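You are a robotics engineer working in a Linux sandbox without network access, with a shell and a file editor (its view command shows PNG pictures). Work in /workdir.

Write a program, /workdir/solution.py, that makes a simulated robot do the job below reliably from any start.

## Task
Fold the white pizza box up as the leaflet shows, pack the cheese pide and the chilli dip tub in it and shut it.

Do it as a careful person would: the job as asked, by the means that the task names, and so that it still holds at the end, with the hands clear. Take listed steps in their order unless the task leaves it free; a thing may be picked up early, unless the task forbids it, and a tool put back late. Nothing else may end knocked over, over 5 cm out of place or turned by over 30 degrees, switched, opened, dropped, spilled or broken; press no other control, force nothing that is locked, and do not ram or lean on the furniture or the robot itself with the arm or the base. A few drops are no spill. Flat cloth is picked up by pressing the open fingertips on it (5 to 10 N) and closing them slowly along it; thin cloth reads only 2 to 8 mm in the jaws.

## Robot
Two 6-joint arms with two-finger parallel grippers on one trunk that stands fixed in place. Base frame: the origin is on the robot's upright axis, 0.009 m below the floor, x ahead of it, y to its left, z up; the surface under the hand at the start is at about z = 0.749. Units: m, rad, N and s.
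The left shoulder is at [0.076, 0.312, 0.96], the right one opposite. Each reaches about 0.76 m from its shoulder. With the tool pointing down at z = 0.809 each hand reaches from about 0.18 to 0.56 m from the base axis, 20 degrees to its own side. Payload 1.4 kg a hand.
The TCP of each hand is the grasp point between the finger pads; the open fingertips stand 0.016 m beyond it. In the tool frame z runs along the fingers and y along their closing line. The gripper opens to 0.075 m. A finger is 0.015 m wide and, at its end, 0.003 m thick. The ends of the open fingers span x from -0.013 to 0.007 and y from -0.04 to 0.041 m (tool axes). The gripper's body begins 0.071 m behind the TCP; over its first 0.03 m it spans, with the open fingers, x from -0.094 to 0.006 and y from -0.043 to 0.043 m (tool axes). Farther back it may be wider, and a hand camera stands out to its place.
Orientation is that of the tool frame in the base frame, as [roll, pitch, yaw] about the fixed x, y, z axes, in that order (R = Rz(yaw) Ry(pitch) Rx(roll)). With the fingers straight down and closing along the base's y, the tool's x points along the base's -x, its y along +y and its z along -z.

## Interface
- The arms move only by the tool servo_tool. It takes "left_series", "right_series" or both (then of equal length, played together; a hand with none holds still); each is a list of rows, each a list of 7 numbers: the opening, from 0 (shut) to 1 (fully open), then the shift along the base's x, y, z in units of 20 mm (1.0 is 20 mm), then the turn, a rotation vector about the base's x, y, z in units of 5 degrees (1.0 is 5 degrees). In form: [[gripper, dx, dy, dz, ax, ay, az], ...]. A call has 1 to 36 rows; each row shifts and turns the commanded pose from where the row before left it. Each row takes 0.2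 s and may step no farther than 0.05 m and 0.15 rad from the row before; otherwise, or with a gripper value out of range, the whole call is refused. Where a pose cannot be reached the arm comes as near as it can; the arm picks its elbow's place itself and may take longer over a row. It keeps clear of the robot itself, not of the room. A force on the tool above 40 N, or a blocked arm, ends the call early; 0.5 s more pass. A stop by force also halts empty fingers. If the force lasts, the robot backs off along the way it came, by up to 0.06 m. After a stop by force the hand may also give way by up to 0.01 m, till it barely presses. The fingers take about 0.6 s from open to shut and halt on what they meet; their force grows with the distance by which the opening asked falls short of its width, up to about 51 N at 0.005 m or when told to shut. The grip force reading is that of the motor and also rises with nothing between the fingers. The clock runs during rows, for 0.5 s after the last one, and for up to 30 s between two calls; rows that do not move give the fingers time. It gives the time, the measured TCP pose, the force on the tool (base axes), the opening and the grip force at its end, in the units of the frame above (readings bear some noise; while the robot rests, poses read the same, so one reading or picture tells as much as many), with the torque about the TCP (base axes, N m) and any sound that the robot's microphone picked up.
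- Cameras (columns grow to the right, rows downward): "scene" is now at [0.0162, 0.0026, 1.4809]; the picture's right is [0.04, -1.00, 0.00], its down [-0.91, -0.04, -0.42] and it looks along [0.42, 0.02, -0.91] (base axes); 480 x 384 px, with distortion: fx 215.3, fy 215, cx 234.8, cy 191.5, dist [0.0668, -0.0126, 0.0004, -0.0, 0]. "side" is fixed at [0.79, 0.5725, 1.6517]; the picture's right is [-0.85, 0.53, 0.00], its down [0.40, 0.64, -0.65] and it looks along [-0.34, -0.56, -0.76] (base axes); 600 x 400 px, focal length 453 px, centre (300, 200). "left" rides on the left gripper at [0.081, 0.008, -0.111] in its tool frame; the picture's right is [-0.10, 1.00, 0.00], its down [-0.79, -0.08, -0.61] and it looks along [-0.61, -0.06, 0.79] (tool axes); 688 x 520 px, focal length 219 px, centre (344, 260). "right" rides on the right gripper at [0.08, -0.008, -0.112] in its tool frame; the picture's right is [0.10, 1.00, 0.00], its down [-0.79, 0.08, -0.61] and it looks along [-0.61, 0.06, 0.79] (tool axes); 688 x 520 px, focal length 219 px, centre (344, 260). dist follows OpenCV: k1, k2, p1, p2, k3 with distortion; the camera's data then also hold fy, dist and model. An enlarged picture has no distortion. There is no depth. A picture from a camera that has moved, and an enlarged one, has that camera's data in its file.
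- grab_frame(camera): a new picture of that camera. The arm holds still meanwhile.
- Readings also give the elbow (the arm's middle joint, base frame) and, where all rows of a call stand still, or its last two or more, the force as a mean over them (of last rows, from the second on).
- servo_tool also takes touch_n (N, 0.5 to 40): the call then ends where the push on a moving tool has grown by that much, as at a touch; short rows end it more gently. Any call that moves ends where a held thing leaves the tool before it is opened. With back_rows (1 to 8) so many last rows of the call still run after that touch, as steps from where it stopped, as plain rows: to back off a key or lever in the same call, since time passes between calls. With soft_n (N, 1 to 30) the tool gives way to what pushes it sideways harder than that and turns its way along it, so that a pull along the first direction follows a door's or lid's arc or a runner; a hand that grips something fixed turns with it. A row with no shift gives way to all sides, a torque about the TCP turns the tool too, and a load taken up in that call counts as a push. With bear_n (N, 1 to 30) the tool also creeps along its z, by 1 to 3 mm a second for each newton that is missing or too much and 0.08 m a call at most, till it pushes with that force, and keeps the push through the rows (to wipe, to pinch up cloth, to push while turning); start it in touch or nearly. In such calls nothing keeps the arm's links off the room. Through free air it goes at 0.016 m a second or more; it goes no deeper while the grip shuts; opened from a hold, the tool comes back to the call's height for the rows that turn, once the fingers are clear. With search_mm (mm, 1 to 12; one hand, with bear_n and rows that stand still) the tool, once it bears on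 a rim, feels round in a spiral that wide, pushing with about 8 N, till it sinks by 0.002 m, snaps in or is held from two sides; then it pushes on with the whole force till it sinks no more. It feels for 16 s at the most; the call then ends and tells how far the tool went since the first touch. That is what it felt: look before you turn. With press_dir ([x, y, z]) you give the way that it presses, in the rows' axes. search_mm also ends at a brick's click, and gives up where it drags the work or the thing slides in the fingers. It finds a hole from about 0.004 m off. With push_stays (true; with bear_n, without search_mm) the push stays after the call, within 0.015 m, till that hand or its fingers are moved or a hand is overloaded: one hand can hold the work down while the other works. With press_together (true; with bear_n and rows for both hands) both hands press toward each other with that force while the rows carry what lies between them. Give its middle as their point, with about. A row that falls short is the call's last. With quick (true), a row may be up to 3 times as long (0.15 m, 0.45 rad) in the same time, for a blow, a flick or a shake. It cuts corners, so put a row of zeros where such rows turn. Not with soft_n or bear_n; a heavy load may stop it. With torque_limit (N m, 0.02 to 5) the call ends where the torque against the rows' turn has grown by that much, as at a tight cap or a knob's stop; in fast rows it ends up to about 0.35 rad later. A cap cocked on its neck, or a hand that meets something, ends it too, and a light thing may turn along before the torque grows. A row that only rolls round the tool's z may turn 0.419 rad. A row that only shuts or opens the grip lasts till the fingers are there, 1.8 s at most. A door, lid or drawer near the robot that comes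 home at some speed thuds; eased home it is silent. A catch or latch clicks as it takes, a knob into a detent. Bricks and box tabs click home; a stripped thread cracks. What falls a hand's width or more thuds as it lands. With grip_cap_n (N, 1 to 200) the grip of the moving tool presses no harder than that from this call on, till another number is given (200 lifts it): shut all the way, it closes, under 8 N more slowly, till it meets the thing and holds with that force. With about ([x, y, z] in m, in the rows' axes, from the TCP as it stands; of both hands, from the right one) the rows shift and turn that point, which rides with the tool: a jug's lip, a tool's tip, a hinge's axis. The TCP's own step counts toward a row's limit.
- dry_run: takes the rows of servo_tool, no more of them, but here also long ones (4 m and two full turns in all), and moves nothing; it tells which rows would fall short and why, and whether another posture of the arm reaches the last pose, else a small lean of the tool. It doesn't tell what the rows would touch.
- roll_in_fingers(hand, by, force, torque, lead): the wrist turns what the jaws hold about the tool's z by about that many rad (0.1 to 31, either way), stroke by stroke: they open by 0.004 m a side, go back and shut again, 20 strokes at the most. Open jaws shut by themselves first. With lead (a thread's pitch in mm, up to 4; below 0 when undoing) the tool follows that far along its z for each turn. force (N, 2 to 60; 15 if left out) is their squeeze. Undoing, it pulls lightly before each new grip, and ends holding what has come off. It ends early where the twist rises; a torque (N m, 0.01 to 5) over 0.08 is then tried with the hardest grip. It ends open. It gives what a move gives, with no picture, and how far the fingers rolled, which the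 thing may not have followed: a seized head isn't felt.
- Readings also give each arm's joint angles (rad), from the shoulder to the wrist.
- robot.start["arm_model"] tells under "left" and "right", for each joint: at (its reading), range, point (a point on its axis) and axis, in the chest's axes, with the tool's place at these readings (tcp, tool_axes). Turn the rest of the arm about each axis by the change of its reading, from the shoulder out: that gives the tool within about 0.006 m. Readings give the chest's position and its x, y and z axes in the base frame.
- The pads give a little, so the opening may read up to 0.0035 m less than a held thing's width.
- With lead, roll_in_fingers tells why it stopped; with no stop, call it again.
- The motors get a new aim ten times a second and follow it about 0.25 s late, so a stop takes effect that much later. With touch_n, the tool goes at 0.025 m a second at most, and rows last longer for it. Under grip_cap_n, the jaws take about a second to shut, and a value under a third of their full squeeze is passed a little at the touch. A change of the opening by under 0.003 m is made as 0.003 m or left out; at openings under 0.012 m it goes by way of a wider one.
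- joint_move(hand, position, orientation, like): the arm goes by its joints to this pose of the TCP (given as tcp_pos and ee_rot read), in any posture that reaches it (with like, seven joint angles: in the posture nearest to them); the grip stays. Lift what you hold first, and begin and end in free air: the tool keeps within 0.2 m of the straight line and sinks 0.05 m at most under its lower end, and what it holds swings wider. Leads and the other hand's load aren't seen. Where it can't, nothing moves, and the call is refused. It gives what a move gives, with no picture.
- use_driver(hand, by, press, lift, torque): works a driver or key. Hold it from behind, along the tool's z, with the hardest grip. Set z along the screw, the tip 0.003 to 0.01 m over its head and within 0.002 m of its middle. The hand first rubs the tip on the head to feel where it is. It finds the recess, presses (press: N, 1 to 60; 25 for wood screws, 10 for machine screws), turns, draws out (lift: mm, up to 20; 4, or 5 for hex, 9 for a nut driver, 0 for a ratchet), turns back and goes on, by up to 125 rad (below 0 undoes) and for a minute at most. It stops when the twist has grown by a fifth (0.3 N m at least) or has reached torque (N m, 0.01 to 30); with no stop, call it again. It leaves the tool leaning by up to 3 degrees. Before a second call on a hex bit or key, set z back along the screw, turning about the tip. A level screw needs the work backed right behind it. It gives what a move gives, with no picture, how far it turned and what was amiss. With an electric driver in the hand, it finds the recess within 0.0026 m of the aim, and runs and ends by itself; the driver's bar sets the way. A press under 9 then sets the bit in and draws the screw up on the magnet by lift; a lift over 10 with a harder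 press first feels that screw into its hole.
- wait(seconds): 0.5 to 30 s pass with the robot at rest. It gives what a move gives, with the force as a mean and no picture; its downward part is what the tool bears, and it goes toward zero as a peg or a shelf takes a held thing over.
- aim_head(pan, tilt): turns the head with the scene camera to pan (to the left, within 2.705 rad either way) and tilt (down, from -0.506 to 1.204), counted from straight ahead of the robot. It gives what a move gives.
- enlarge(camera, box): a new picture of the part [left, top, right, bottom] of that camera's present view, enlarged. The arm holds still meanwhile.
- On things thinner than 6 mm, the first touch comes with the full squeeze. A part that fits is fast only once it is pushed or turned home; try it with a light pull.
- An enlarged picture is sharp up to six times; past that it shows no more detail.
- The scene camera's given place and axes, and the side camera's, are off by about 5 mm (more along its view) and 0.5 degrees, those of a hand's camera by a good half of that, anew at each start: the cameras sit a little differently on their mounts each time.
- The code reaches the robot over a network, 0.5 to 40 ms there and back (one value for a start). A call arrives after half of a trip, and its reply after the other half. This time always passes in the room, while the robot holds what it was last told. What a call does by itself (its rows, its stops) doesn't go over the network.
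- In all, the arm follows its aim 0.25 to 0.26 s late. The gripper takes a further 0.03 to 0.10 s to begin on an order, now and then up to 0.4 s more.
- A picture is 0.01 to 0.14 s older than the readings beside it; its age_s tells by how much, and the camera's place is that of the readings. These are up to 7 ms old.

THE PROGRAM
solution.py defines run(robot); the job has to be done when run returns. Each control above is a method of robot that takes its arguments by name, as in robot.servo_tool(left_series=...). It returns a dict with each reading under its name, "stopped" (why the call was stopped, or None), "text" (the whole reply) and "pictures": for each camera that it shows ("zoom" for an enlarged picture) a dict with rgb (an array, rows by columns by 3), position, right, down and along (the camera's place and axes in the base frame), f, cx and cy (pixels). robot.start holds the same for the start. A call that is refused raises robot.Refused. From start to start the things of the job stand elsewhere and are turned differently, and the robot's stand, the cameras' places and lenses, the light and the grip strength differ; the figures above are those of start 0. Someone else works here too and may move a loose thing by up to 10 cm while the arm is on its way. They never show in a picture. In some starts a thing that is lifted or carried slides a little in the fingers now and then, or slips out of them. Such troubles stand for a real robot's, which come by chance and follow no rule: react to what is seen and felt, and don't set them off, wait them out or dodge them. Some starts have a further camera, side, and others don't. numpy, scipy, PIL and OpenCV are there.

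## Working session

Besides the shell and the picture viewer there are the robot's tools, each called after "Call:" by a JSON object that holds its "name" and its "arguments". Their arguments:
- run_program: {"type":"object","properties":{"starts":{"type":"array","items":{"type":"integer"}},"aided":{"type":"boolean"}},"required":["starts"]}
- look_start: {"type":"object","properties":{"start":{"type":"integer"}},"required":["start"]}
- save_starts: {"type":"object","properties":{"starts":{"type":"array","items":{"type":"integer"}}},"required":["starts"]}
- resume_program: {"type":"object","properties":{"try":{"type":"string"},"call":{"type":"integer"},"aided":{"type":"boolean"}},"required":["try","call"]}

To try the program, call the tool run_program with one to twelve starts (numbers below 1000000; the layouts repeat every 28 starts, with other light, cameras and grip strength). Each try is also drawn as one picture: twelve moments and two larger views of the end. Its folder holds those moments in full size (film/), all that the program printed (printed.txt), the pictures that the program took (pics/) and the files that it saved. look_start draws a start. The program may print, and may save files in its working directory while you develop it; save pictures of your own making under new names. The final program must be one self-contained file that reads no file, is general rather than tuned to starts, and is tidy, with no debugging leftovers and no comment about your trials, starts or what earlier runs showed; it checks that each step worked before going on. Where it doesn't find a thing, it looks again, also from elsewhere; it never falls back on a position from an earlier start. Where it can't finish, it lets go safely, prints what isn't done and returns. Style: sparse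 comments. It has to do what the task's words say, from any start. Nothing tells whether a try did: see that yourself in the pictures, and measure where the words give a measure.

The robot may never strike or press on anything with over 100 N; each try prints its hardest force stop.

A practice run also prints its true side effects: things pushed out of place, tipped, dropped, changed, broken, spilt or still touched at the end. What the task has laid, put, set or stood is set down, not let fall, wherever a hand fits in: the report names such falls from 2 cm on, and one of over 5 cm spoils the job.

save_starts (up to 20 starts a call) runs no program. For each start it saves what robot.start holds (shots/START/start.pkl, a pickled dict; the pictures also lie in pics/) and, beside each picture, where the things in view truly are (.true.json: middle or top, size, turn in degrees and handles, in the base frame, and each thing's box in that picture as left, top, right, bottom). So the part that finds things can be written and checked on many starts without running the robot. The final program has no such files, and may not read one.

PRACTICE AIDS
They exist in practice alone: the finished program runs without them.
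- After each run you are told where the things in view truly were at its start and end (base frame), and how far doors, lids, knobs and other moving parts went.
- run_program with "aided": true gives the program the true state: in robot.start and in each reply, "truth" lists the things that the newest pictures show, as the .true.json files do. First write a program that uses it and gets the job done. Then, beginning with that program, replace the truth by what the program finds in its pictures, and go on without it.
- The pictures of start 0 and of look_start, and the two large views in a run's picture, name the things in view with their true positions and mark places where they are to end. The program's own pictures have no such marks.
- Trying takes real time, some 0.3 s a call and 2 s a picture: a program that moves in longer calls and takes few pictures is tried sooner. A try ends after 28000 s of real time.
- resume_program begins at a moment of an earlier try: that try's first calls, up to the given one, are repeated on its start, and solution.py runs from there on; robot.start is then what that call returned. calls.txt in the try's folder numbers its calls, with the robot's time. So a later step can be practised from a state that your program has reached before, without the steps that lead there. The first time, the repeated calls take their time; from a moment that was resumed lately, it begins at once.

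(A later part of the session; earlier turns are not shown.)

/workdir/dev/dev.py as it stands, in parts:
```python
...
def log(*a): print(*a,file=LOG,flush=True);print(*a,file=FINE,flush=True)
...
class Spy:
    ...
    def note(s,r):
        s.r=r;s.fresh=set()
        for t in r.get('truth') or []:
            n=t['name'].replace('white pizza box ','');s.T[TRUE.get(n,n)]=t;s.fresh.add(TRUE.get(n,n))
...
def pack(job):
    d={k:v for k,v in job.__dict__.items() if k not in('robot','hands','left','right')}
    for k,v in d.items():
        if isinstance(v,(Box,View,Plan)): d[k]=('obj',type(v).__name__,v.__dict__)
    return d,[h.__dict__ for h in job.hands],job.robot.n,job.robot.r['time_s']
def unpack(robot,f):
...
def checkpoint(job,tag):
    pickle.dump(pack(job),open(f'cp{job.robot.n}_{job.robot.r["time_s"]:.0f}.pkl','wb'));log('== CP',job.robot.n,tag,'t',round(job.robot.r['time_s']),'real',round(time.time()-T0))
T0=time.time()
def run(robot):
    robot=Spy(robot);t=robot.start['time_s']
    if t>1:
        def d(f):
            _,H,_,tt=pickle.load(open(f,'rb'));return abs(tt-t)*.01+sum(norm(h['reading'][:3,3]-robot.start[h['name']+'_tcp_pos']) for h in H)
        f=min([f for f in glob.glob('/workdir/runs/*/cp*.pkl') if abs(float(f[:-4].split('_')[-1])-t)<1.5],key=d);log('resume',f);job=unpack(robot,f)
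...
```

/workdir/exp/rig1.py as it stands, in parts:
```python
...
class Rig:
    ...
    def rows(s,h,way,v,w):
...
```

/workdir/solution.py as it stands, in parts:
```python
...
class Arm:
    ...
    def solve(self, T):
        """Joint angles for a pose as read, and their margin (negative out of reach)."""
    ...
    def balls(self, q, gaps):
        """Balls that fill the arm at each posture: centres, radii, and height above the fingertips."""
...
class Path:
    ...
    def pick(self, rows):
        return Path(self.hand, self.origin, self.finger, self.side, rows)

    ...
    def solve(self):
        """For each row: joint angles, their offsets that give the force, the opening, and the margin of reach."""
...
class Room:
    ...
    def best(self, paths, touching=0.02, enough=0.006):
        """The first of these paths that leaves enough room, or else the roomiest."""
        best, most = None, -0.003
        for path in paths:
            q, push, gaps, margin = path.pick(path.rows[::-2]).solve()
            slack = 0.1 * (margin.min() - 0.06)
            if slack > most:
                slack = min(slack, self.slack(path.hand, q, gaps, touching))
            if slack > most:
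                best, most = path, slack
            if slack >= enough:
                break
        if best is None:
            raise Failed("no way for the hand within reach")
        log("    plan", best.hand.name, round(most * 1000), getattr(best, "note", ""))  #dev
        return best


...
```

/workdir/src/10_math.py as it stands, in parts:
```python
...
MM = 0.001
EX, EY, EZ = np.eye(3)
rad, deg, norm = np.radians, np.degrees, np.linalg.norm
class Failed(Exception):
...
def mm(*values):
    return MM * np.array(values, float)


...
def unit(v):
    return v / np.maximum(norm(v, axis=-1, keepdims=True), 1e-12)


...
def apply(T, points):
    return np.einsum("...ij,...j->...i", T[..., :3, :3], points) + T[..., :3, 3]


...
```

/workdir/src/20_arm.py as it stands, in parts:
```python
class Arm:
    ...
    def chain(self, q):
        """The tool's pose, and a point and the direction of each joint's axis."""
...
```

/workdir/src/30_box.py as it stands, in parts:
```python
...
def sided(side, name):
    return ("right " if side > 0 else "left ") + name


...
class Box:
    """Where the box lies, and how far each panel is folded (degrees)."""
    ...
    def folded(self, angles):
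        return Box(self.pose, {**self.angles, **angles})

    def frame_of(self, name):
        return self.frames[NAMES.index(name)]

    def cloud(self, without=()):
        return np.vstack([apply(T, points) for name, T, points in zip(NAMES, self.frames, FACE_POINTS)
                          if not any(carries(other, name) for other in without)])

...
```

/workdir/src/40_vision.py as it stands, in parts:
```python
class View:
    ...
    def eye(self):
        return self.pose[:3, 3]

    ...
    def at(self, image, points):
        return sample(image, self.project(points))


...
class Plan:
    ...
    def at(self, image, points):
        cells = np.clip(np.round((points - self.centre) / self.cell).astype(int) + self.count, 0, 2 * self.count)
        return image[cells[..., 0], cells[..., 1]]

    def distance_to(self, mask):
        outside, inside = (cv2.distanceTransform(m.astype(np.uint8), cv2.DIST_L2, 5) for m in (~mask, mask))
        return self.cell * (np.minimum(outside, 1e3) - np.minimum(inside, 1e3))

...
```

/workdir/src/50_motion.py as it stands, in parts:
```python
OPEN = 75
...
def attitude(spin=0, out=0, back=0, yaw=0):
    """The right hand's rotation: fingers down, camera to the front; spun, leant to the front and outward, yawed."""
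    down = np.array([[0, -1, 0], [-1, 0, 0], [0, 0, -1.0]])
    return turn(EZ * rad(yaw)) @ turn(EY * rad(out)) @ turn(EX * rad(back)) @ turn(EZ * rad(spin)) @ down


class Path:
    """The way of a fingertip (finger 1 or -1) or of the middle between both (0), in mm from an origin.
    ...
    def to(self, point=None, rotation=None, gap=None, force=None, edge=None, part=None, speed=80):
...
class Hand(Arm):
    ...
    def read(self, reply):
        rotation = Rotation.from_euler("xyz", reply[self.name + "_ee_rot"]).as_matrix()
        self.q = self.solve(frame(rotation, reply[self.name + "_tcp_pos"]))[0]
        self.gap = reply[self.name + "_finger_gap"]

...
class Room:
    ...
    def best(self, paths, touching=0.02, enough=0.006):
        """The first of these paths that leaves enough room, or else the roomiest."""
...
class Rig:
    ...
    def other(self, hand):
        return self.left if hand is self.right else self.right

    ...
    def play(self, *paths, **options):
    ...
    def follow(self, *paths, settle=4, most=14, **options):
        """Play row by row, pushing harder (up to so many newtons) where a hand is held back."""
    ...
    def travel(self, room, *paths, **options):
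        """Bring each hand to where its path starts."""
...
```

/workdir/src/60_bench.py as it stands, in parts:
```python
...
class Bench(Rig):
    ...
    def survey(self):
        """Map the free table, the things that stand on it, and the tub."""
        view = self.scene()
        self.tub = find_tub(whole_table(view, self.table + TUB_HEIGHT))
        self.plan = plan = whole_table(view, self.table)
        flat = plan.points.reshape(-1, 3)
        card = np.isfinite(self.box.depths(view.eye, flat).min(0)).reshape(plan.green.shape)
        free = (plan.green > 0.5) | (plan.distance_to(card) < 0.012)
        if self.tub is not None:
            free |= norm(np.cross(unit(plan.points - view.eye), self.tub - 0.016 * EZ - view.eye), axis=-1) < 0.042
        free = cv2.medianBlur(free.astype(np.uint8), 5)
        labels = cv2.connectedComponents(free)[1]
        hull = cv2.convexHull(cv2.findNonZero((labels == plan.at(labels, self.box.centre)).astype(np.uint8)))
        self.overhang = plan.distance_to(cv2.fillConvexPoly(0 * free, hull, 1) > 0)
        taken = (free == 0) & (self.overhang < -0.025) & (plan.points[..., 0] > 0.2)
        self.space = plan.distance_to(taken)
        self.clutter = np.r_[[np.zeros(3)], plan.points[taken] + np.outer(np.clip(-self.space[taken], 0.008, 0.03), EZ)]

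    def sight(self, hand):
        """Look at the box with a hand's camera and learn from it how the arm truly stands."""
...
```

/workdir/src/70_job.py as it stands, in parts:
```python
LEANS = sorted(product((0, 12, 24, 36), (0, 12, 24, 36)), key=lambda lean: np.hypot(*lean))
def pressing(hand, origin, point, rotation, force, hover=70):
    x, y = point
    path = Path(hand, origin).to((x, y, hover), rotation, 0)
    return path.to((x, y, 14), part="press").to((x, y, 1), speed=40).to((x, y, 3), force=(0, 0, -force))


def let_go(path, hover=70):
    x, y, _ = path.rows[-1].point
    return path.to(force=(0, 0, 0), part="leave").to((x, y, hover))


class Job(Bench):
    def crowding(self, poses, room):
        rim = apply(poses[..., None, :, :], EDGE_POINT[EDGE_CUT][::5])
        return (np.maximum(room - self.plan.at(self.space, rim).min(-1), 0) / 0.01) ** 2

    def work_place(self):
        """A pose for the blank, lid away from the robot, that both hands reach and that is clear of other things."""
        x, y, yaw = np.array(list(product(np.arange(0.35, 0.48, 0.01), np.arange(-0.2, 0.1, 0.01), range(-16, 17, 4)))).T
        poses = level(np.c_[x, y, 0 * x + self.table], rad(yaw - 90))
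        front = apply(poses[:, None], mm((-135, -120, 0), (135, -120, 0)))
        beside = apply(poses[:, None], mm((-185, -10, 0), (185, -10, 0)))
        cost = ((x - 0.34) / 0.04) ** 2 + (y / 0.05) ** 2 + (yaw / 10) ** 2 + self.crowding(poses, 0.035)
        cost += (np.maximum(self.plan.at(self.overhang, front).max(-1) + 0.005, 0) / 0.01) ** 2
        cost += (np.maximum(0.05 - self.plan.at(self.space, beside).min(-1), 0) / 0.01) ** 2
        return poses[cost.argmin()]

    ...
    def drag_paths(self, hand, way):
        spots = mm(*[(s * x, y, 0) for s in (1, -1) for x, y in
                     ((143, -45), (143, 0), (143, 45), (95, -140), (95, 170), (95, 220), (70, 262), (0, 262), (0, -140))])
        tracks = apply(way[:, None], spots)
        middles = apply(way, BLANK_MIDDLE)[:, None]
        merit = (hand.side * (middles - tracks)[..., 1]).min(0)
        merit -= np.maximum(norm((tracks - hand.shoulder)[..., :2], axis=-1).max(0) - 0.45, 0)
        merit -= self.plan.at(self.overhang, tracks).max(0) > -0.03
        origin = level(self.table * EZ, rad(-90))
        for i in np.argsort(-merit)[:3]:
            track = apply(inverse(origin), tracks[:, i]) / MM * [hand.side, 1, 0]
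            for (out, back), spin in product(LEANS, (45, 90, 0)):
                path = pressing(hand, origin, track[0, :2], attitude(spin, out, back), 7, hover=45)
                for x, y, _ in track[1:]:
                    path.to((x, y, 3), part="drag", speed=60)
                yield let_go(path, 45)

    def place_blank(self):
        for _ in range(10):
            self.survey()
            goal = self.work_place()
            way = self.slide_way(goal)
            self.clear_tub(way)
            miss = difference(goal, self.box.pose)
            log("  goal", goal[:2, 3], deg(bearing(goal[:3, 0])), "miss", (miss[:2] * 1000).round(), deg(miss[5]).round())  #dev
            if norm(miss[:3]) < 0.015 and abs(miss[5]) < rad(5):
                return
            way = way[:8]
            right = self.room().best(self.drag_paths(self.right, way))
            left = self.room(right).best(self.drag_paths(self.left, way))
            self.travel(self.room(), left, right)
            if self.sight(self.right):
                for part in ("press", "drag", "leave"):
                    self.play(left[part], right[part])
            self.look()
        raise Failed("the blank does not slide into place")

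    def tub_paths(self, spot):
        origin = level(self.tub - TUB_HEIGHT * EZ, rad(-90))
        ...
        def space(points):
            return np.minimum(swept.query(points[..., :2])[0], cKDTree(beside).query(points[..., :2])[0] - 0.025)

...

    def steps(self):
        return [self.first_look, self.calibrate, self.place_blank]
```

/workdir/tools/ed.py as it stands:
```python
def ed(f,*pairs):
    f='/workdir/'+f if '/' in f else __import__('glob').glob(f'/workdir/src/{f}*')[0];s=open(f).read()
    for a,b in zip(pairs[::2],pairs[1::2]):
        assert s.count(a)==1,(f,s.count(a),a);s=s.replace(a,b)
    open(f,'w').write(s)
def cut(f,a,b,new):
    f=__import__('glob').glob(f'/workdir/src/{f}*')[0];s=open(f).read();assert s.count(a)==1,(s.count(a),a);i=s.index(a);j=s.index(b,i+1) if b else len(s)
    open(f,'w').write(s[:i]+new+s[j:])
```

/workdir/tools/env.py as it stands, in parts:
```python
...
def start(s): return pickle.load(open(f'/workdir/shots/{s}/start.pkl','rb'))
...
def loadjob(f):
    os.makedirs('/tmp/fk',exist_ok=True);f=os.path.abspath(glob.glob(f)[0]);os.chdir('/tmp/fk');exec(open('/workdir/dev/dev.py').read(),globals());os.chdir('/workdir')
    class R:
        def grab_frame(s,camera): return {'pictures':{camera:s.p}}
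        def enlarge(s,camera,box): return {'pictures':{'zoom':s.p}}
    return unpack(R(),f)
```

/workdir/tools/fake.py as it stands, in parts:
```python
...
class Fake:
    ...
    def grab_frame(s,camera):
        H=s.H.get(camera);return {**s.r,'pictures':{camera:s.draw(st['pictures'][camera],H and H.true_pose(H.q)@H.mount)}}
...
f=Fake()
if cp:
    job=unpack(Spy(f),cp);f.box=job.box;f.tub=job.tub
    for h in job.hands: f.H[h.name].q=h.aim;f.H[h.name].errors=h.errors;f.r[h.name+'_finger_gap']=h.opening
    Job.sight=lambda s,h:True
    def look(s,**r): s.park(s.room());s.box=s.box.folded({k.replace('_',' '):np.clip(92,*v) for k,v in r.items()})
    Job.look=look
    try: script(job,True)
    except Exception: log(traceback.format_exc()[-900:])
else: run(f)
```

View /workdir/pics/m0.png

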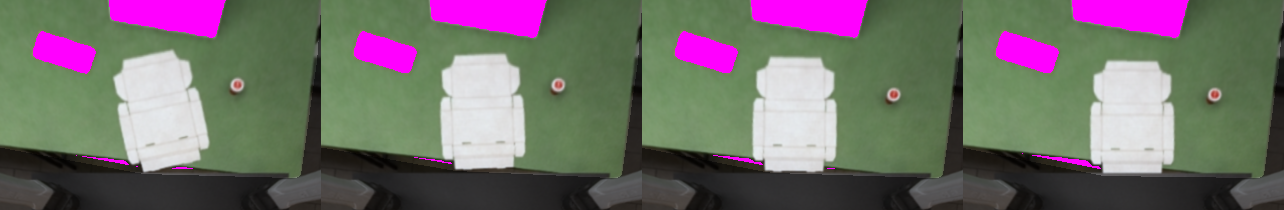

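```bash
cd /workdir && python3 - <<'E'
exec(open('tools/ed.py').read())
ed('dev/dev.py',"        s.r=r;s.fresh=set()","        s.fresh=set()\n        if 'time_s' in r: s.r=r","h['reading'][:3,3]","h['at']","return d,[h.__dict__ for h in job.hands]","return d,[{**h.__dict__,'at':h.chain(h.q)[0][:3,3]} for h in job.hands]",
"log(traceback.format_exc()[-900:])","oops()","T0=time.time()\n","""T0=time.time()
def oops():
    import sys;e=sys.exc_info()[1];log('ERROR',repr(e),[(f.name,f.lineno) for f in traceback.extract_tb(e.__traceback__)[2:]])
""")
ed('tools/fake.py',"log(traceback.format_exc()[-900:])","oops()")
ed('60','''        hull = cv2.convexHull(cv2.findNonZero((labels == plan.at(labels, self.box.centre)).astype(np.uint8)))''',
'''        cloth = (labels == plan.at(labels, self.box.centre)) & (plan.distance_to(plan.green > 0.5) < -0.005)
        hull = cv2.convexHull(cv2.findNonZero(cloth.astype(np.uint8)))''')
ed('70','''                for x, y, _ in track[1:]:
                    path.to((x, y, 3), part="drag", speed=60)''','''                for before, point in zip(track, track[1:]):
                    pull = unit(point - before) * min(2.8, norm(track[-1] - track[0]) / 4)
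                    path.to(point + 3 * EZ, force=pull - 7 * EZ, part="drag", speed=60)''',
'''        for _ in range(10):
            self.survey()
            goal = self.work_place()
''','''        self.survey()
        goal = self.work_place()
        for _ in range(10):
''','''                    self.play(left[part], right[part])
            self.look()
''','''                    self.play(left[part], right[part])
                self.box = Box(way[-1])
            self.look()
            self.survey()
''','np.arange(0.35, 0.48, 0.01)','np.arange(0.33, 0.48, 0.01)','''        cost = ((x - 0.34) / 0.04) ** 2 + (y / 0.05) ** 2 + (yaw / 10) ** 2 + self.crowding(poses, 0.035)
''','''        cost = ((x - 0.38) / 0.04) ** 2 + (y / 0.05) ** 2 + (yaw / 10) ** 2 + self.crowding(poses, 0.03)
        cost += (np.maximum(0.38 - x - 0.22 * abs(rad(yaw)), 0) / 0.008) ** 2
''')
cut('70','    def steps(self):',None,'''    def holding(self, hand, spots, force, room):
        return room.best(let_go(pressing(hand, self.box.pose, spot, attitude(spin, out, back), force))
                         for spot in spots for (out, back), spin in product(LEANS[:9], (0, 30, -30, 60, 90, -60)))

    def approach(self, *paths):
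        """Bring the hands over their work, and make sure that the box is still there."""
        self.travel(self.room(), *paths)
        if not self.sight(paths[0].hand):
            raise Failed("the box is not where it was seen")

    def hand_over(self, leaving, holding):
        self.play(leaving["leave"])
        self.travel(self.room(), holding)
        self.play(holding["press"])

    def lifting(self, hand, room):
        """Pinch the side that stands, and lift the box by it."""
        name = sided(hand.side, "side")
        x, _, z = on_panel({"right side": self.box[name]}, "right side", (136, 0, 1.5))
        out = 90 - self.box[name]

        def path(y, back):
            way = Path(hand, self.box.pose).to((x, y, 70), attitude(0, out, back), 36)
            way.to((x, y, z), part="pinch").to(gap=0).to().to()
            way.to((x, y, z + 20), attitude(0, out + 8, back), part="lift", speed=30)
            return way.to((x, y, z), attitude(0, out + 3, back), part="leave", speed=30).to(gap=36).to().to((x, y, 70))

        return room.best((path(y, back) for y, back in product((40, 20, 0), (0, 10, 20, 30))), touching=0.04)

    def side_paths(self, hand, angle, first):
        """Get a finger under a flat side, or behind one that stands, and fold it to an angle."""
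        now = self.box[sided(hand.side, "side")]
        for y, back in product((-10, -35, 15), (0, 12, 24)):
            path = Path(hand, self.box.pose, finger=1)

            def push(angles, part):
                for a in angles:
                    point = on_panel({"right side": a}, "right side", (152, y, 0))
                    path.to(point, attitude(0, np.clip(66 - 0.75 * a, 0, 55), back), force=(0, 0, 0), edge=0, part=part)

            if now > 25:
                path.to((175, y, 70), attitude(0, np.clip(80 - 0.75 * now, 0, 55), back), OPEN)
                path.to((175, y, 15), part="down")
                push([now - 12], "down")
            elif first:
                roll_under(path, y)
            else:
                path.to((185, y, 60), attitude(0, 55), OPEN).to((180, y, 6), part="down")
                path.to((152, y, 5), part="under", speed=50)
            push(arc(max(now - 4, 15), angle), "fold")
            push(arc(angle, rest_after(angle) - 12, 12), "ease")
            yield path.to((140, y, 70), part="leave")

    def fold_side(self, hand, angle):
        name, helper = sided(hand.side, "side"), self.other(hand)
        flat, first = self.box[name] <= 25, self.box[sided(helper.side, "side")] < 70
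        work = self.room(without=[name]).best(self.side_paths(hand, angle, first))
        room = self.room(work)
        hold = self.holding(helper, [(x, y) for x in (10, 35, 60) for y in (0, -30, 30)], 24, room)
        if not flat:
            self.approach(work, hold)
            self.play(work["down"], hold["press"])
        elif first:
            stop = self.holding(helper, [(145, work.rows[0].point[1])], 18, room)
            self.approach(work, stop)
            self.play(work["down"], stop["press"])
            self.play(work["under"])
            self.hand_over(stop, hold)
        else:
            self.slip_under(work, hold, room)
        self.follow(work["fold"])
        self.ease_off(work, hold)
        self.look(**{name: (0, angle)})

    def slip_under(self, work, hold, room):
        lift = self.lifting(hold.hand, room)
        self.approach(work, lift)
        self.play(work["down"], lift["pinch"], grip_cap_n=30)
        self.play(lift["lift"])
        self.follow(work["under"], settle=1, most=3)
        self.hand_over(lift, hold)

    def ease_off(self, work, hold):
        self.play(work["ease"])
        self.play(work["leave"])
        self.play(hold["leave"])

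    def ear_paths(self, hand, end, angle):
        """Sweep an ear round to an angle, or back to it, with the shut fingers."""
        name = sided(hand.side, end + " ear")
        now, way = self.box[name], 1 if end == "back" else -1
        onward = 1 if angle > now else -1

        def point(a, height=22):
            angles = {"right side": self.box[sided(hand.side, "side")], sided(1, end + " ear"): a}
            return on_panel(angles, sided(1, end + " ear"), (150, way * 102, 1.5 - 9.5 * onward)) * [1, 1, 0] + height * EZ

        for back, spin in product((0, 10, 20), (45, 30, 15, 0)):
            path = Path(hand, self.box.pose).to(point(now - 35 * onward, 70), attitude(90 - way * spin, 0, back), 0, edge=-1)
            path.to(point(now - 35 * onward), part="down")
            for a in arc(now - 25 * onward, angle, 14):
                path.to(point(a), part="fold")
            for a in arc(angle, angle - 65 * onward, 14):
                path.to(point(a), part="ease")
            yield path.to(point(a, 70), part="leave")

    def fold_ear(self, hand, end, angle):
        name = sided(hand.side, end + " ear")
        work = self.room(without=[name]).best(self.ear_paths(hand, end, angle))
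        hold = self.holding(self.other(hand), [(x, y) for x in (30, 55, 80) for y in (0, -20, 20)], 14, self.room(work))
        self.approach(work, hold)
        self.play(work["down"], hold["press"])
        self.follow(work["fold"], most=6)
        self.ease_off(work, hold)
        self.look(**{sided(hand.side, "side"): (60, 110), name: (0, 140)})

    def front_paths(self, hand):
        """Get a finger under the front wall from its end, and raise it."""
        for y, (back, yaw) in product((-145, -135, -127), ((0, 0), (-8, 0), (0, 10), (-8, 10), (-8, 18))):
            path = Path(hand, self.box.pose, finger=1).to((150, y + 15, 70), attitude(0, 58, back, yaw), OPEN)
            path.to((135, y, 6), part="down").to((96, y, 5), part="under", speed=50)
            for part, angles in (("fold", arc(10, 80)), ("ease", arc(80, 50, 10))):
                for a in angles:
                    fading = max(1 - a / 60, 0)
                    path.to(on_panel({"front": a}, "front", (96, y, 0)),
                            attitude(0, 58, back * fading, yaw * fading - 10 * (1 - fading)), part=part)
            yield path.to(path.rows[-1].point + (50, 0, 25), part="leave")

    def raise_front(self):
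        work = self.room(without=["front"]).best(p for pair in zip(*map(self.front_paths, self.hands)) for p in pair)
        room = self.room(work)
        hold = self.holding(self.other(work.hand), [(x, y) for x in (0, 25, 50) for y in (-20, 10)], 24, room)
        self.slip_under(work, hold, room)
        self.follow(work["fold"], settle=1, most=7)
        self.ease_off(work, hold)
        self.look(front=(0, 90))

    def roll_paths(self, hand):
        """One finger tips the inner wall over the ears; the other then backs the front wall, and both squeeze."""
        now = self.box["front"]
        for x, back in product((25, 50, 75), (0, -8)):
            def point(front, bend):
                return on_panel({"front": front, "rim": bend / 2, "inner": bend / 2}, "inner", (x, -153, -1.5)) - 1.5 * EY

            path = Path(hand, self.box.pose, finger=1).to(point(now, 0) + (0, -24, 35), attitude(90, 0, back), 0)
            path.to(point(now, 0) + (0, -24, 0), part="down")
            for front in arc(now, 90, 6):
                path.to(point(front, 20 * (front - now) / (90 - now)), part="tip")
            for bend in arc(30, 110, 10):
                path.to(point(90, bend), attitude(90), min(bend - 20, 62))
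            for bend in arc(120, 180, 10):
                path.to(point(90, bend), gap=point(90, bend)[1] + 73, part="fold")
            path.to(gap=5, part="squeeze").to()
            yield path.to((x, -52, 20), gap=32, part="ease").to((x, -52, 70), part="leave")

    def roll_front(self):
        work = self.room(without=["front"]).best(p for pair in zip(*map(self.roll_paths, self.hands)) for p in pair)
        swept = self.box.folded({"front": 90, "rim": 45, "inner": 45}).cloud()
        hold = self.holding(self.other(work.hand), [(x, y) for x in (30, 55, 80, 95) for y in (10, 30)], 24,
                            self.room(work, extra=[swept]))
        self.approach(work, hold)
        self.play(work["down"], hold["press"], grip_cap_n=35)
        self.follow(work["tip"], settle=1)
        snap(self, work.hand)  #dev
        self.follow(work["fold"], settle=1)
        snap(self, work.hand)  #dev
        self.play(work["squeeze"])
        self.ease_off(work, hold)
        self.box = self.box.folded({"front": 90, "rim": 90, "inner": 90})
        self.look()


''')
ed('70','class Job(Bench):','''def on_panel(angles, name, point):
    """Where a point of the flat blank (mm) gets to when the panels are folded so."""
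    return apply(Box(np.eye(4), angles).frame_of(name), mm(*point)) / MM


def arc(start, end, step=8):
    return np.linspace(start, end, 1 + int(np.ceil(abs(end - start) / step)))


def rest_after(angle):
    """The angle that a crease springs back to."""
    return 0.75 * (angle - 15)


def roll_under(path, y):
    """Lift the side's edge by friction, and walk the finger's pad under it from one corner to the other."""
    path.to((173, y, 65), attitude(0, 7, 0, 8), OPEN, edge=-7)
    path.to((172, y, 12), part="down").to((171, y, -7), speed=40)
    path.to((168, y, -3), part="under", speed=20).to((164, y, -1), force=(-3.5, 0, -1.5), speed=5)
    path.to((164, y, 16), force=(-3.5, 0, 0), speed=30)
    for out, back, yaw in ((7, 30, 8), (15, 30, -8), (35, 25, -8), (50, 15, -8)):
        path.to(rotation=attitude(0, out, back, yaw), speed=30)
    path.to((152, y, 6), attitude(0, 55), force=(-1, 0, 0), speed=30)


class Job(Bench):''')
open('dev/dev.py','a').write('''def snap(job,*hands):
    for h in hands: job.robot.grab_frame(camera=getattr(h,'name',h))
''')
E
tools/build <<'E'
def script(job,resumed):
    job.place_blank() if job.robot.n<70 else 0;checkpoint(job,'placed')
    for h in job.hands[::-1]: job.fold_side(h,132)
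    checkpoint(job,'sides')
    for h in job.hands:
        for e in('front','back'): job.fold_ear(h,e,138)
    checkpoint(job,'ears')
    job.raise_front();checkpoint(job,'front');job.roll_front()
E
sed -i 's/    Job.look=look/    Job.look=look\n    def pb(s): s.box=Box(level(np.r_[eval(os.environ.get("P",".38,0")),s.table],rad(float(os.environ.get("YAW",0))-90)))\n    Job.place_blank=pb/' tools/fake.py
for P in .38,0 .38,-.09; do P=$P python3 tools/fake.py 25 runs/018_start25/cp66*;  grep -E 'plan|ERR|CP|REACH' /tmp/fk/log.txt | tr -s ' \n' ' '; echo; done
```

```text
== CP 66 placed t 0 real 0 plan right 10 plan left 8 plan left 17 plan left 8 plan right 13 plan right 7 == CP 122 sides t 64 real 3 plan left 17 plan right 13 plan left 17 plan right 8 plan right 17 plan left 13 plan right 17 plan left 8 == CP 202 ears t 175 real 4 ERROR Failed('no way for the hand within reach') [('raise_front', 1201), ('best', 652)] 
== CP 66 placed t 0 real 0 plan right 10 plan left 8 plan left 17 plan left 8 plan right 12 plan right 7 == CP 122 sides t 65 real 3 plan left 17 plan right 13 plan left 7 plan right 12 plan right 8 plan left 13 plan right 17 plan left 8 == CP 201 ears t 170 real 4 ERROR Failed('no way for the hand within reach') [('raise_front', 1201), ('best', 652)] 
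```

```bash
cd /workdir && python3 - <<'E'
exec(open('tools/ed.py').read())
ed('50','''        best, most = None, -0.003
''','''        best, most = None, -0.003
        paths = numbered(paths)  #dev
''','''        if best is None:
''','''        if best is None:
            why(self, touching)  #dev
''','getattr(best, "note", "")','"#%d" % best.number')
open('dev/dev.py','a').write('''TRIED=[]
def numbered(paths):
    TRIED.clear()
    for i,p in enumerate(paths): p.number=i;TRIED.append(p);yield p
def why(room,touching,n=6):
    for p in TRIED[::max(1,len(TRIED)//n)|1]:
        rows=p.rows[::-2];q,push,g,m=p.pick(rows).solve();c,r,h=p.hand.balls(q,g);b=np.maximum(c-p.hand.shoulder-mm(90,0,-75),0);big=9*(h<=touching)
        D=dict(things=room.tree.query(c)[0]-r-.002+big,table=c[...,2]-room.table-r-.002+big,plate=np.hypot(b[...,0],b[...,2])-r-.016)
        if room.arms: D['arm']=np.min([t.query(c)[0]-r-s-.024 for t,s in room.arms],0)
        w=lambda d:np.unravel_index(d.argmin(),d.shape)
        log('  why',p.number,p.hand.name,*(['reach',round(m.min(),2),rows[m.argmin()].part,q[m.argmin()].round(2)] if m.min()<.1 else []),*[f"{k} {d.min()*1000:.0f} {rows[w(d)[0]].part} h{h[w(d)[1]]*1000:.0f}" for k,d in D.items() if d.min()<.004])
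''')
E
tail -9 solution.py | sed -n '/^def script/,$p' > /tmp/s.py; tools/build < /tmp/s.py; python3 tools/fake.py 25 runs/018_start25/cp66*;  grep -E 'why' /tmp/fk/log.txt
```

```text
  why 0 left plate -34 fold h139
  why 5 right plate -30 fold h139
  why 10 left plate -32 fold h139
  why 15 right plate -21 fold h139
  why 20 left plate -24 fold h139
  why 25 right plate -15 fold h139
```

```bash
cd /workdir && python3 - <<'E'
exec(open('tools/ed.py').read())
ed('70','fading = max(1 - a / 60, 0)','fading = min((90 - a) / 45, 1)',' - 10 * (1 - fading))',')')
E
tools/build < /tmp/s.py; for P in .38,0 .38,-.09; do P=$P python3 tools/fake.py 25 runs/018_start25/cp66*;  sed -n '/ears/,$p' /tmp/fk/log.txt | grep -E 'plan|ERR|CP|REACH|why' | tr -s ' \n' ' '; echo; done
```

```text
== CP 202 ears t 175 real 4 plan left 5 #26 plan right 12 #0 plan right 7 #0 == CP 226 front t 203 real 5 ERROR ValueError('cannot convert float NaN to integer') [('roll_front', 1230), ('best', 643), ('numbered', 1317), ('<genexpr>', 1230), ('roll_paths', 1221), ('to', 558)] 
== CP 201 ears t 170 real 5 plan left 5 #16 plan right 13 #0 plan right 7 #0 == CP 225 front t 198 real 5 ERROR ValueError('cannot convert float NaN to integer') [('roll_front', 1230), ('best', 643), ('numbered', 1317), ('<genexpr>', 1230), ('roll_paths', 1221), ('to', 558)] /workdir/solution.py:1221: RuntimeWarning: invalid value encountered in scalar divide
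  path.to(point(front, 20 * (front - now) / (90 - now)), part="tip")
/workdir/solution.py:1221: RuntimeWarning: invalid value encountered in scalar divide
  path.to(point(front, 20 * (front - now) / (90 - now)), part="tip")
```

```bash
cd /workdir && python3 - <<'E'
exec(open('tools/ed.py').read())
ed('70','20 * (front - now) / (90 - now))','max(front - 70, 0))')
ed('tools/fake.py',"np.clip(92,*v)","50 if k=='front' else np.clip(92,*v)")
E
tools/build < /tmp/s.py; python3 tools/fake.py 25 runs/018_start25/cp66*;  sed -n '/CP.*front/,$p' /tmp/fk/log.txt | grep -E 'plan|ERR|CP|REACH|why' | tr -s ' \n' ' '; sed -n '64,68p' runs/018_start25/calls.txt | cut -c1-100
```

```text
== CP 226 front t 203 real 5 plan left 25 #0 plan right -2 #390 ERROR TypeError("unsupported operand type(s) for +: 'NoneType' and 'float'") [('roll_front', 1237), ('snap', 1313), ('f', 1261), ('grab_frame', 25), ('draw', 22)] 64 98.8 s wait
65 98.9 s grab_frame
66 102.8 s servo_tool
67 102.8 s grab_frame
68 106.1 s servo_tool
```

Call:
{"name": "resume_program", "arguments": {"try": "018_start25", "call": 66, "aided": true}}

```text
start 25: the program crashed; ended at 103 s after 0 calls; force stops 0; side effects: none; picture: runs/019_start25/film.png
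truly, at the start (base frame, m): white pizza box middle [0.47, -0.112, 0.747], turned -96.0 degrees; cheese pide middle [0.39, 0.215, 0.763], turned -36.0 degrees; white pizza box inside top [0.471, -0.112, 0.749], turned -96.0 degrees; chilli dip tub middle [0.371, -0.325, 0.762], turned -95.0 degrees; white pizza box right front ear middle [0.359, -0.246, 0.747], turned to -0.0 degrees (shut 90.0, open 0.0); white pizza box left front ear middle [0.388, 0.041, 0.747], turned to -0.0 degrees (shut 90.0, open 0.0); white pizza box inner wall middle [0.325, -0.097, 0.747], turned to 0.0 degrees (shut 90.0, open 0.0); white pizza box right side middle [0.455, -0.256, 0.747], turned to 0.0 degrees (shut 90.0, open 0.0); white pizza box wall top middle [0.35, -0.1, 0.747], turned to -0.0 degrees (shut 90.0, open 0.0); white pizza box front wall middle [0.376, -0.103, 0.747], turned to -0.0 degrees (shut 90.0, open 0.0); white pizza box left side middle [0.484, 0.031, 0.747], turned to 0.0 degrees (shut 90.0, open 0.0); pide board middle [0.39, 0.215, 0.749], turned -124.0 degrees; white pizza box right back ear middle [0.548, -0.265, 0.747], turned to 0.0 degrees (shut 90.0, open 0.0); white pizza box back wall middle [0.563, -0.122, 0.747], turned to -0.0 degrees (shut 90.0, open 0.0); white pizza box left back ear middle [0.578, 0.021, 0.747], turned to 0.0 degrees (shut 90.0, open 0.0); white pizza box right lid wing middle [0.641, -0.265, 0.747], turned to 0.0 degrees (shut 90.0, open 0.0)
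truly, at the end (base frame, m): white pizza box middle [0.47, -0.112, 0.747], turned -96.0 degrees; cheese pide middle [0.39, 0.215, 0.763], turned -36.0 degrees; white pizza box inside top [0.471, -0.112, 0.749], turned -96.0 degrees; chilli dip tub middle [0.371, -0.325, 0.762], turned -95.0 degrees; white pizza box right front ear middle [0.359, -0.246, 0.747], turned to -0.0 degrees (shut 90.0, open 0.0); white pizza box right side middle [0.455, -0.256, 0.747], turned to 0.0 degrees (shut 90.0, open 0.0); pide board middle [0.39, 0.215, 0.749], turned -124.0 degrees
truly, parts that move: white pizza box right front ear turns from 90 (shut) to 0 (open) degrees: -0 at the start, -0 to -0 on the way, -0 at the end; white pizza box left front ear turns from 90 (shut) to 0 (open) degrees: -0 at the start, -0 to -0 on the way, -0 at the end; white pizza box inner wall turns from 90 (shut) to 0 (open) degrees: 0 at the start, 0 to 0 on the way, 0 at the end; white pizza box right side turns from 90 (shut) to 0 (open) degrees: 0 at the start, 0 to 0 on the way, 0 at the end; white pizza box wall top turns from 90 (shut) to 0 (open) degrees: -0 at the start, -0 to -0 on the way, -0 at the end; white pizza box front wall turns from 90 (shut) to 0 (open) degrees: -0 at the start, -0 to -0 on the way, -0 at the end; white pizza box left side turns from 90 (shut) to 0 (open) degrees: 0 at the start, 0 to 0 on the way, 0 at the end; white pizza box right back ear turns from 90 (shut) to 0 (open) degrees: 0 at the start, 0 to 0 on the way, 0 at the end
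Traceback (most recent call last):
  File "solution.py", line 1308, in run
    f=min([f for f in glob.glob('/workdir/runs/*/cp*.pkl') if abs(float(f[:-4].split('_')[-1])-t)<1.5],key=d);log('resume',f);job=unpack(robot,f)
  File "solution.py", line 1307, in d
    _,H,_,tt=pickle.load(open(f,'rb'));return abs(tt-t)*.01+sum(norm(h['at']-robot.start[h['name']+'_tcp_pos']) for h in H)
                                                            ~~~^^^^^^^^^^^^^^^^^^^^^^^^^^^^^^^^^^^^^^^^^^^^^^^^^^^^^^^^^^^^
  File "solution.py", line 1307, in <genexpr>
    _,H,_,tt=pickle.load(open(f,'rb'));return abs(tt-t)*.01+sum(norm(h['at']-robot.start[h['name']+'_tcp_pos']) for h in H)
                                                                     ~^^^^^^
KeyError: 'at'
```

```bash
cd /workdir && tools/lg 'plan|leave' | sed -n '/goal\|ERR/p;/placed/,$p' | head -90
```

```text
(no output)
```

```bash
cd /workdir && python3 - <<'E'
exec(open('tools/ed.py').read())
ed('70','(25, 50, 75), (0, -8)','(67, 85, 45), (0, -8)')
ed('dev/dev.py',"norm(h['at']-","norm((h['at'] if 'at' in h else h['reading'][:3,3])-")
ed('tools/fake.py',"f.tub=job.tub","f.tub=np.zeros(3) if job.tub is None else job.tub")
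E
tools/build < /tmp/s.py; python3 tools/fake.py 25 runs/018_start25/cp66*;  sed -n '/CP.*front/,$p' /tmp/fk/log.txt | grep -E 'plan|ERR|CP|REACH|why' | tr -s ' \n' ' '
```

```text
== CP 226 front t 203 real 5 plan left 14 #8 plan right 2 #282 
```

Call:
{"name": "resume_program", "arguments": {"try": "018_start25", "call": 66, "aided": true}}

```text
start 25: the program crashed; ended at 103 s after 0 calls; force stops 0; side effects: none; picture: runs/020_start25/film.png
truly, at the start (base frame, m): white pizza box middle [0.47, -0.112, 0.747], turned -96.0 degrees; cheese pide middle [0.39, 0.215, 0.763], turned -36.0 degrees; white pizza box inside top [0.471, -0.112, 0.749], turned -96.0 degrees; chilli dip tub middle [0.371, -0.325, 0.762], turned -95.0 degrees; white pizza box right front ear middle [0.359, -0.246, 0.747], turned to -0.0 degrees (shut 90.0, open 0.0); white pizza box left front ear middle [0.388, 0.041, 0.747], turned to -0.0 degrees (shut 90.0, open 0.0); white pizza box inner wall middle [0.325, -0.097, 0.747], turned to 0.0 degrees (shut 90.0, open 0.0); white pizza box right side middle [0.455, -0.256, 0.747], turned to 0.0 degrees (shut 90.0, open 0.0); white pizza box wall top middle [0.35, -0.1, 0.747], turned to -0.0 degrees (shut 90.0, open 0.0); white pizza box front wall middle [0.376, -0.103, 0.747], turned to -0.0 degrees (shut 90.0, open 0.0); white pizza box left side middle [0.484, 0.031, 0.747], turned to 0.0 degrees (shut 90.0, open 0.0); pide board middle [0.39, 0.215, 0.749], turned -124.0 degrees; white pizza box right back ear middle [0.548, -0.265, 0.747], turned to 0.0 degrees (shut 90.0, open 0.0); white pizza box back wall middle [0.563, -0.122, 0.747], turned to -0.0 degrees (shut 90.0, open 0.0); white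 pizza box left back ear middle [0.578, 0.021, 0.747], turned to 0.0 degrees (shut 90.0, open 0.0); white pizza box right lid wing middle [0.641, -0.265, 0.747], turned to 0.0 degrees (shut 90.0, open 0.0)
truly, at the end (base frame, m): white pizza box middle [0.47, -0.112, 0.747], turned -96.0 degrees; cheese pide middle [0.39, 0.215, 0.763], turned -36.0 degrees; white pizza box inside top [0.471, -0.112, 0.749], turned -96.0 degrees; chilli dip tub middle [0.371, -0.325, 0.762], turned -95.0 degrees; white pizza box right front ear middle [0.359, -0.246, 0.747], turned to -0.0 degrees (shut 90.0, open 0.0); white pizza box right side middle [0.455, -0.256, 0.747], turned to 0.0 degrees (shut 90.0, open 0.0); pide board middle [0.39, 0.215, 0.749], turned -124.0 degrees
truly, parts that move: white pizza box right front ear turns from 90 (shut) to 0 (open) degrees: -0 at the start, -0 to -0 on the way, -0 at the end; white pizza box left front ear turns from 90 (shut) to 0 (open) degrees: -0 at the start, -0 to -0 on the way, -0 at the end; white pizza box inner wall turns from 90 (shut) to 0 (open) degrees: 0 at the start, 0 to 0 on the way, 0 at the end; white pizza box right side turns from 90 (shut) to 0 (open) degrees: 0 at the start, 0 to 0 on the way, 0 at the end; white pizza box wall top turns from 90 (shut) to 0 (open) degrees: -0 at the start, -0 to -0 on the way, -0 at the end; white pizza box front wall turns from 90 (shut) to 0 (open) degrees: -0 at the start, -0 to -0 on the way, -0 at the end; white pizza box left side turns from 90 (shut) to 0 (open) degrees: 0 at the start, 0 to 0 on the way, 0 at the end; white pizza box right back ear turns from 90 (shut) to 0 (open) degrees: 0 at the start, 0 to 0 on the way, 0 at the end
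Traceback (most recent call last):
  File "solution.py", line 1308, in run
    f=min([f for f in glob.glob('/workdir/runs/*/cp*.pkl') if abs(float(f[:-4].split('_')[-1])-t)<1.5],key=d);log('resume',f);job=unpack(robot,f)
  File "solution.py", line 1307, in d
    _,H,_,tt=pickle.load(open(f,'rb'));return abs(tt-t)*.01+sum(norm((h['at'] if 'at' in h else h['reading'][:3,3])-robot.start[h['name']+'_tcp_pos']) for h in H)
                                                            ~~~^^^^^^^^^^^^^^^^^^^^^^^^^^^^^^^^^^^^^^^^^^^^^^^^^^^^^^^^^^^^^^^^^^^^^^^^^^^^^^^^^^^^^^^^^^^^^^^^^^^
  File "solution.py", line 1307, in <genexpr>
    _,H,_,tt=pickle.load(open(f,'rb'));return abs(tt-t)*.01+sum(norm((h['at'] if 'at' in h else h['reading'][:3,3])-robot.start[h['name']+'_tcp_pos']) for h in H)
                                                                                                ~^^^^^^^^^^^
KeyError: 'reading'
```

```bash
cd /workdir && tools/lg 'plan|leave.*\) $' | sed -n '/goal\|ERR/p;/placed/,$p' | head -90
```

```text
(no output)
```

```bash
cd /workdir && python3 - <<'E'
exec(open('tools/ed.py').read())
ed('dev/dev.py',"norm((h['at'] if 'at' in h else h['reading'][:3,3])-robot.start[h['name']+'_tcp_pos'])","norm(h['q']-np.delete(robot.start[h['name']+'_joint angles'],2))","[{**h.__dict__,'at':h.chain(h.q)[0][:3,3]} for h in job.hands]","[h.__dict__ for h in job.hands]")
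E
find runs -name 'cp*.pkl' -size 0 -delete; tools/build < /tmp/s.py
```

```text
(no output)
```

Call:
{"name": "resume_program", "arguments": {"try": "018_start25", "call": 66, "aided": true}}

```text
start 25: the program ran to its end; ended at 206 s after 62 calls; force stops 0; side effects: none; picture: runs/021_start25/film.png
truly, at the start (base frame, m): white pizza box middle [0.47, -0.112, 0.747], turned -96.0 degrees; cheese pide middle [0.39, 0.215, 0.763], turned -36.0 degrees; white pizza box inside top [0.471, -0.112, 0.749], turned -96.0 degrees; chilli dip tub middle [0.371, -0.325, 0.762], turned -95.0 degrees; white pizza box right front ear middle [0.359, -0.246, 0.747], turned to -0.0 degrees (shut 90.0, open 0.0); white pizza box left front ear middle [0.388, 0.041, 0.747], turned to -0.0 degrees (shut 90.0, open 0.0); white pizza box inner wall middle [0.325, -0.097, 0.747], turned to 0.0 degrees (shut 90.0, open 0.0); white pizza box right side middle [0.455, -0.256, 0.747], turned to 0.0 degrees (shut 90.0, open 0.0); white pizza box wall top middle [0.35, -0.1, 0.747], turned to -0.0 degrees (shut 90.0, open 0.0); white pizza box front wall middle [0.376, -0.103, 0.747], turned to -0.0 degrees (shut 90.0, open 0.0); white pizza box left side middle [0.484, 0.031, 0.747], turned to 0.0 degrees (shut 90.0, open 0.0); pide board middle [0.39, 0.215, 0.749], turned -124.0 degrees; white pizza box right back ear middle [0.548, -0.265, 0.747], turned to 0.0 degrees (shut 90.0, open 0.0); white pizza box back wall middle [0.563, -0.122, 0.747], turned to -0.0 degrees (shut 90.0, open 0.0); white pizza box left back ear middle [0.578, 0.021, 0.747], turned to 0.0 degrees (shut 90.0, open 0.0); white pizza box right lid wing middle [0.641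, -0.265, 0.747], turned to 0.0 degrees (shut 90.0, open 0.0)
truly, at the end (base frame, m): white pizza box middle [0.376, -0.078, 0.747], turned -95.0 degrees; cheese pide middle [0.39, 0.215, 0.763], turned -36.0 degrees; white pizza box inside top [0.377, -0.079, 0.749], turned -95.0 degrees; chilli dip tub middle [0.41, -0.376, 0.762], turned -96.0 degrees; white pizza box right front ear middle [0.268, -0.197, 0.769], turned to -0.7 degrees (shut 90.0, open 0.0); white pizza box right side middle [0.364, -0.205, 0.769], turned to 75.1 degrees (shut 90.0, open 0.0); pide board middle [0.39, 0.215, 0.749], turned -124.0 degrees; white pizza box right back ear middle [0.457, -0.214, 0.769], turned to -0.7 degrees (shut 90.0, open 0.0)
truly, parts that move: white pizza box right front ear turns from 90 (shut) to 0 (open) degrees: -0 at the start, -0.7 to -0 on the way, -0.7 at the end; white pizza box left front ear turns from 90 (shut) to 0 (open) degrees: -0 at the start, -0 to 0.2 on the way, 0.2 at the end; white pizza box inner wall turns from 90 (shut) to 0 (open) degrees: 0 at the start, 0 to 0 on the way, -0 at the end; white pizza box right side turns from 90 (shut) to 0 (open) degrees: 0 at the start, 0 to 134.5 on the way, 75.1 at the end; white pizza box wall top turns from 90 (shut) to 0 (open) degrees: -0 at the start, -0 to -0 on the way, -0 at the end; white pizza box front wall turns from 90 (shut) to 0 (open) degrees: -0 at the start, -0 to 0.6 on the way, 0.3 at the end; white pizza box left side turns from 90 (shut) to 0 (open) degrees: 0 at the start, 0 to 3 on the way, 1.4 at the end; white pizza box right back ear turns from 90 (shut) to 0 (open) degrees: 0 at the start, -0.7 to 0 on the way, -0.7 at the end
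```

```bash
cd /workdir && tools/lg 'plan|leave.*\) $' | sed -n '/goal\|ERR/p;/placed/,$p' | head -90
```

```text
 goal [ 0.37 -0.08] -94.0 miss [-96. 33.] 2.0
 goal [ 0.37 -0.08] -94.0 miss [-16. 5.] 3.0
 goal [ 0.37 -0.08] -94.0 miss [-2. -0.] 1.0
== CP 94 placed t 152 real 42
 sight right 366 0.7
 r.down (171 -7 1) e(0 3 8) F(-1 0 -6) l.press (143 -8 5) e(-2 2 2) F(0 0 -19) 
 r.under (151 -13 6) e(-1 -3 0) F(0 0 0) LS=3 box+[-1 0 7 0 3]
 l.press (33 1 7) e(-2 1 4) F(0 0 -25) RS=17 box+[ 0 0 -7 0 -3]
 r.fold (99 -8 26) e(-3 2 0) F(-4 0 -3) RS=134
 r.ease (131 -11 29) e(0 -1 -1) F(0 0 2) RS=76
 look 128 453/455 [372. -79.] -95 [-4. -1.] RS=74/75
 why 0 left things -6 down h61
 why 1 left things -4 under h76
 why 2 left things -6 down h61
 why 3 left things -4 down h76
 why 4 left things -5 under h76
 why 5 left things -4 down h76
 why 6 left things -10 down h61
 why 7 left things -8 under h61
 why 8 left things -10 down h61
ERROR Failed('no way for the hand within reach') [('fold_side', 1130), ('best', 654)]
ERROR Failed('no way for the hand within reach') [('fold_side', 1130), ('best', 654)]
```

```bash
cd /workdir && python3 - <<'E'
exec(open('tools/ed.py').read())
ed('70','for y, back in product((-10, -35, 15), (0, 12, 24)):','for flattest, y, back in product((55, 48, 42), (-10, -35, 15), (0, 12, 24)):',
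'np.clip(66 - 0.75 * a, 0, 55)','np.clip(66 - 0.75 * a, 0, flattest)','np.clip(80 - 0.75 * now, 0, 55)','np.clip(80 - 0.75 * now, 0, flattest)',
'roll_under(path, y)\n            else','roll_under(path, y, flattest)\n            else','(185, y, 60), attitude(0, 55)','(185, y, 60), attitude(0, flattest)',
'def roll_under(path, y):','def roll_under(path, y, flattest):','(50, 15, -8))','(flattest - 5, 15, -8))','(152, y, 6), attitude(0, 55)','(152, y, 6), attitude(0, flattest)','0.75 * (angle - 15)','0.56 * angle')
ed('60','np.clip(-self.space[taken], 0.008, 0.03)','np.where(self.space[taken] < -0.02, 0.028, 0.007)')
E
tools/build <<'E'
def script(job,resumed):
    job.survey()
    for a in(70,110,150,165): job.fold_side(job.right,a)
    job.fold_side(job.left,160)
    checkpoint(job,'sides')
    for h in job.hands:
        for e in('front','back'): job.fold_ear(h,e,150)
    checkpoint(job,'ears')
E
grep -A22 'l.press (33' runs/021_start25/fine.txt | cut -c8- | sed 's/r.fold//'
```

```text
press (33 1 7) e(-2 1 4) F(0 0 -25)  RS=17 box+[ 0  0 -7  0 -3]
 0  (153 -19 3) e(2 -9 -5) F(0 1 2)  RS=13
 1  (155 -16 5) e(5 -6 -7) F(0 1 3) 
 2  (154 -15 11) e(5 -5 -5) F(-1 2 3)  RS=25
 3  (150 -15 19) e(4 -5 0) F(-2 2 3)  RS=38
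 4  (146 -15 24) e(3 -5 1) F(-3 2 2)  RS=47
 5  (141 -13 26) e(0 -3 1) F(-3 2 2)  RS=57
 6  (134 -12 29) e(-3 -2 1) F(-2 2 3)  RS=68
 7  (130 -11 31) e(-3 -1 1) F(-2 1 3)  RS=75
 8  (127 -10 32) e(-2 0 1) F(-2 1 2)  RS=81
 9  (124 -9 33) e(-1 1 1) F(-2 1 1)  RS=87
 10  (122 -9 33) e(1 1 1) F(-3 1 1)  RS=90
 11  (121 -9 33) e(4 1 1) F(-3 1 0)  RS=92
 12  (117 -9 33) e(4 1 2) F(-4 1 -1)  RS=100
 13  (111 -9 32) e(2 1 2) F(-5 1 -2)  RS=111
 14  (105 -8 29) e(-1 2 1) F(-5 1 -2)  RS=123
 15  (100 -9 26) e(-2 1 0) F(-4 0 -2)  RS=134
 16  (100 -8 26) e(-2 2 0) F(-4 0 -2)  RS=134
 17  (100 -8 26) e(-2 2 0) F(-4 0 -2)  RS=134
 18  (99 -8 26) e(-3 2 0) F(-4 0 -3)  RS=134
 19  (99 -8 26) e(-3 2 0) F(-4 0 -3)  RS=134
fold (99 -8 26) e(-3 2 0) F(-4 0 -3)  RS=134
ease (131 -11 29) e(0 -1 -1) F(0 0 2)  RS=76
```

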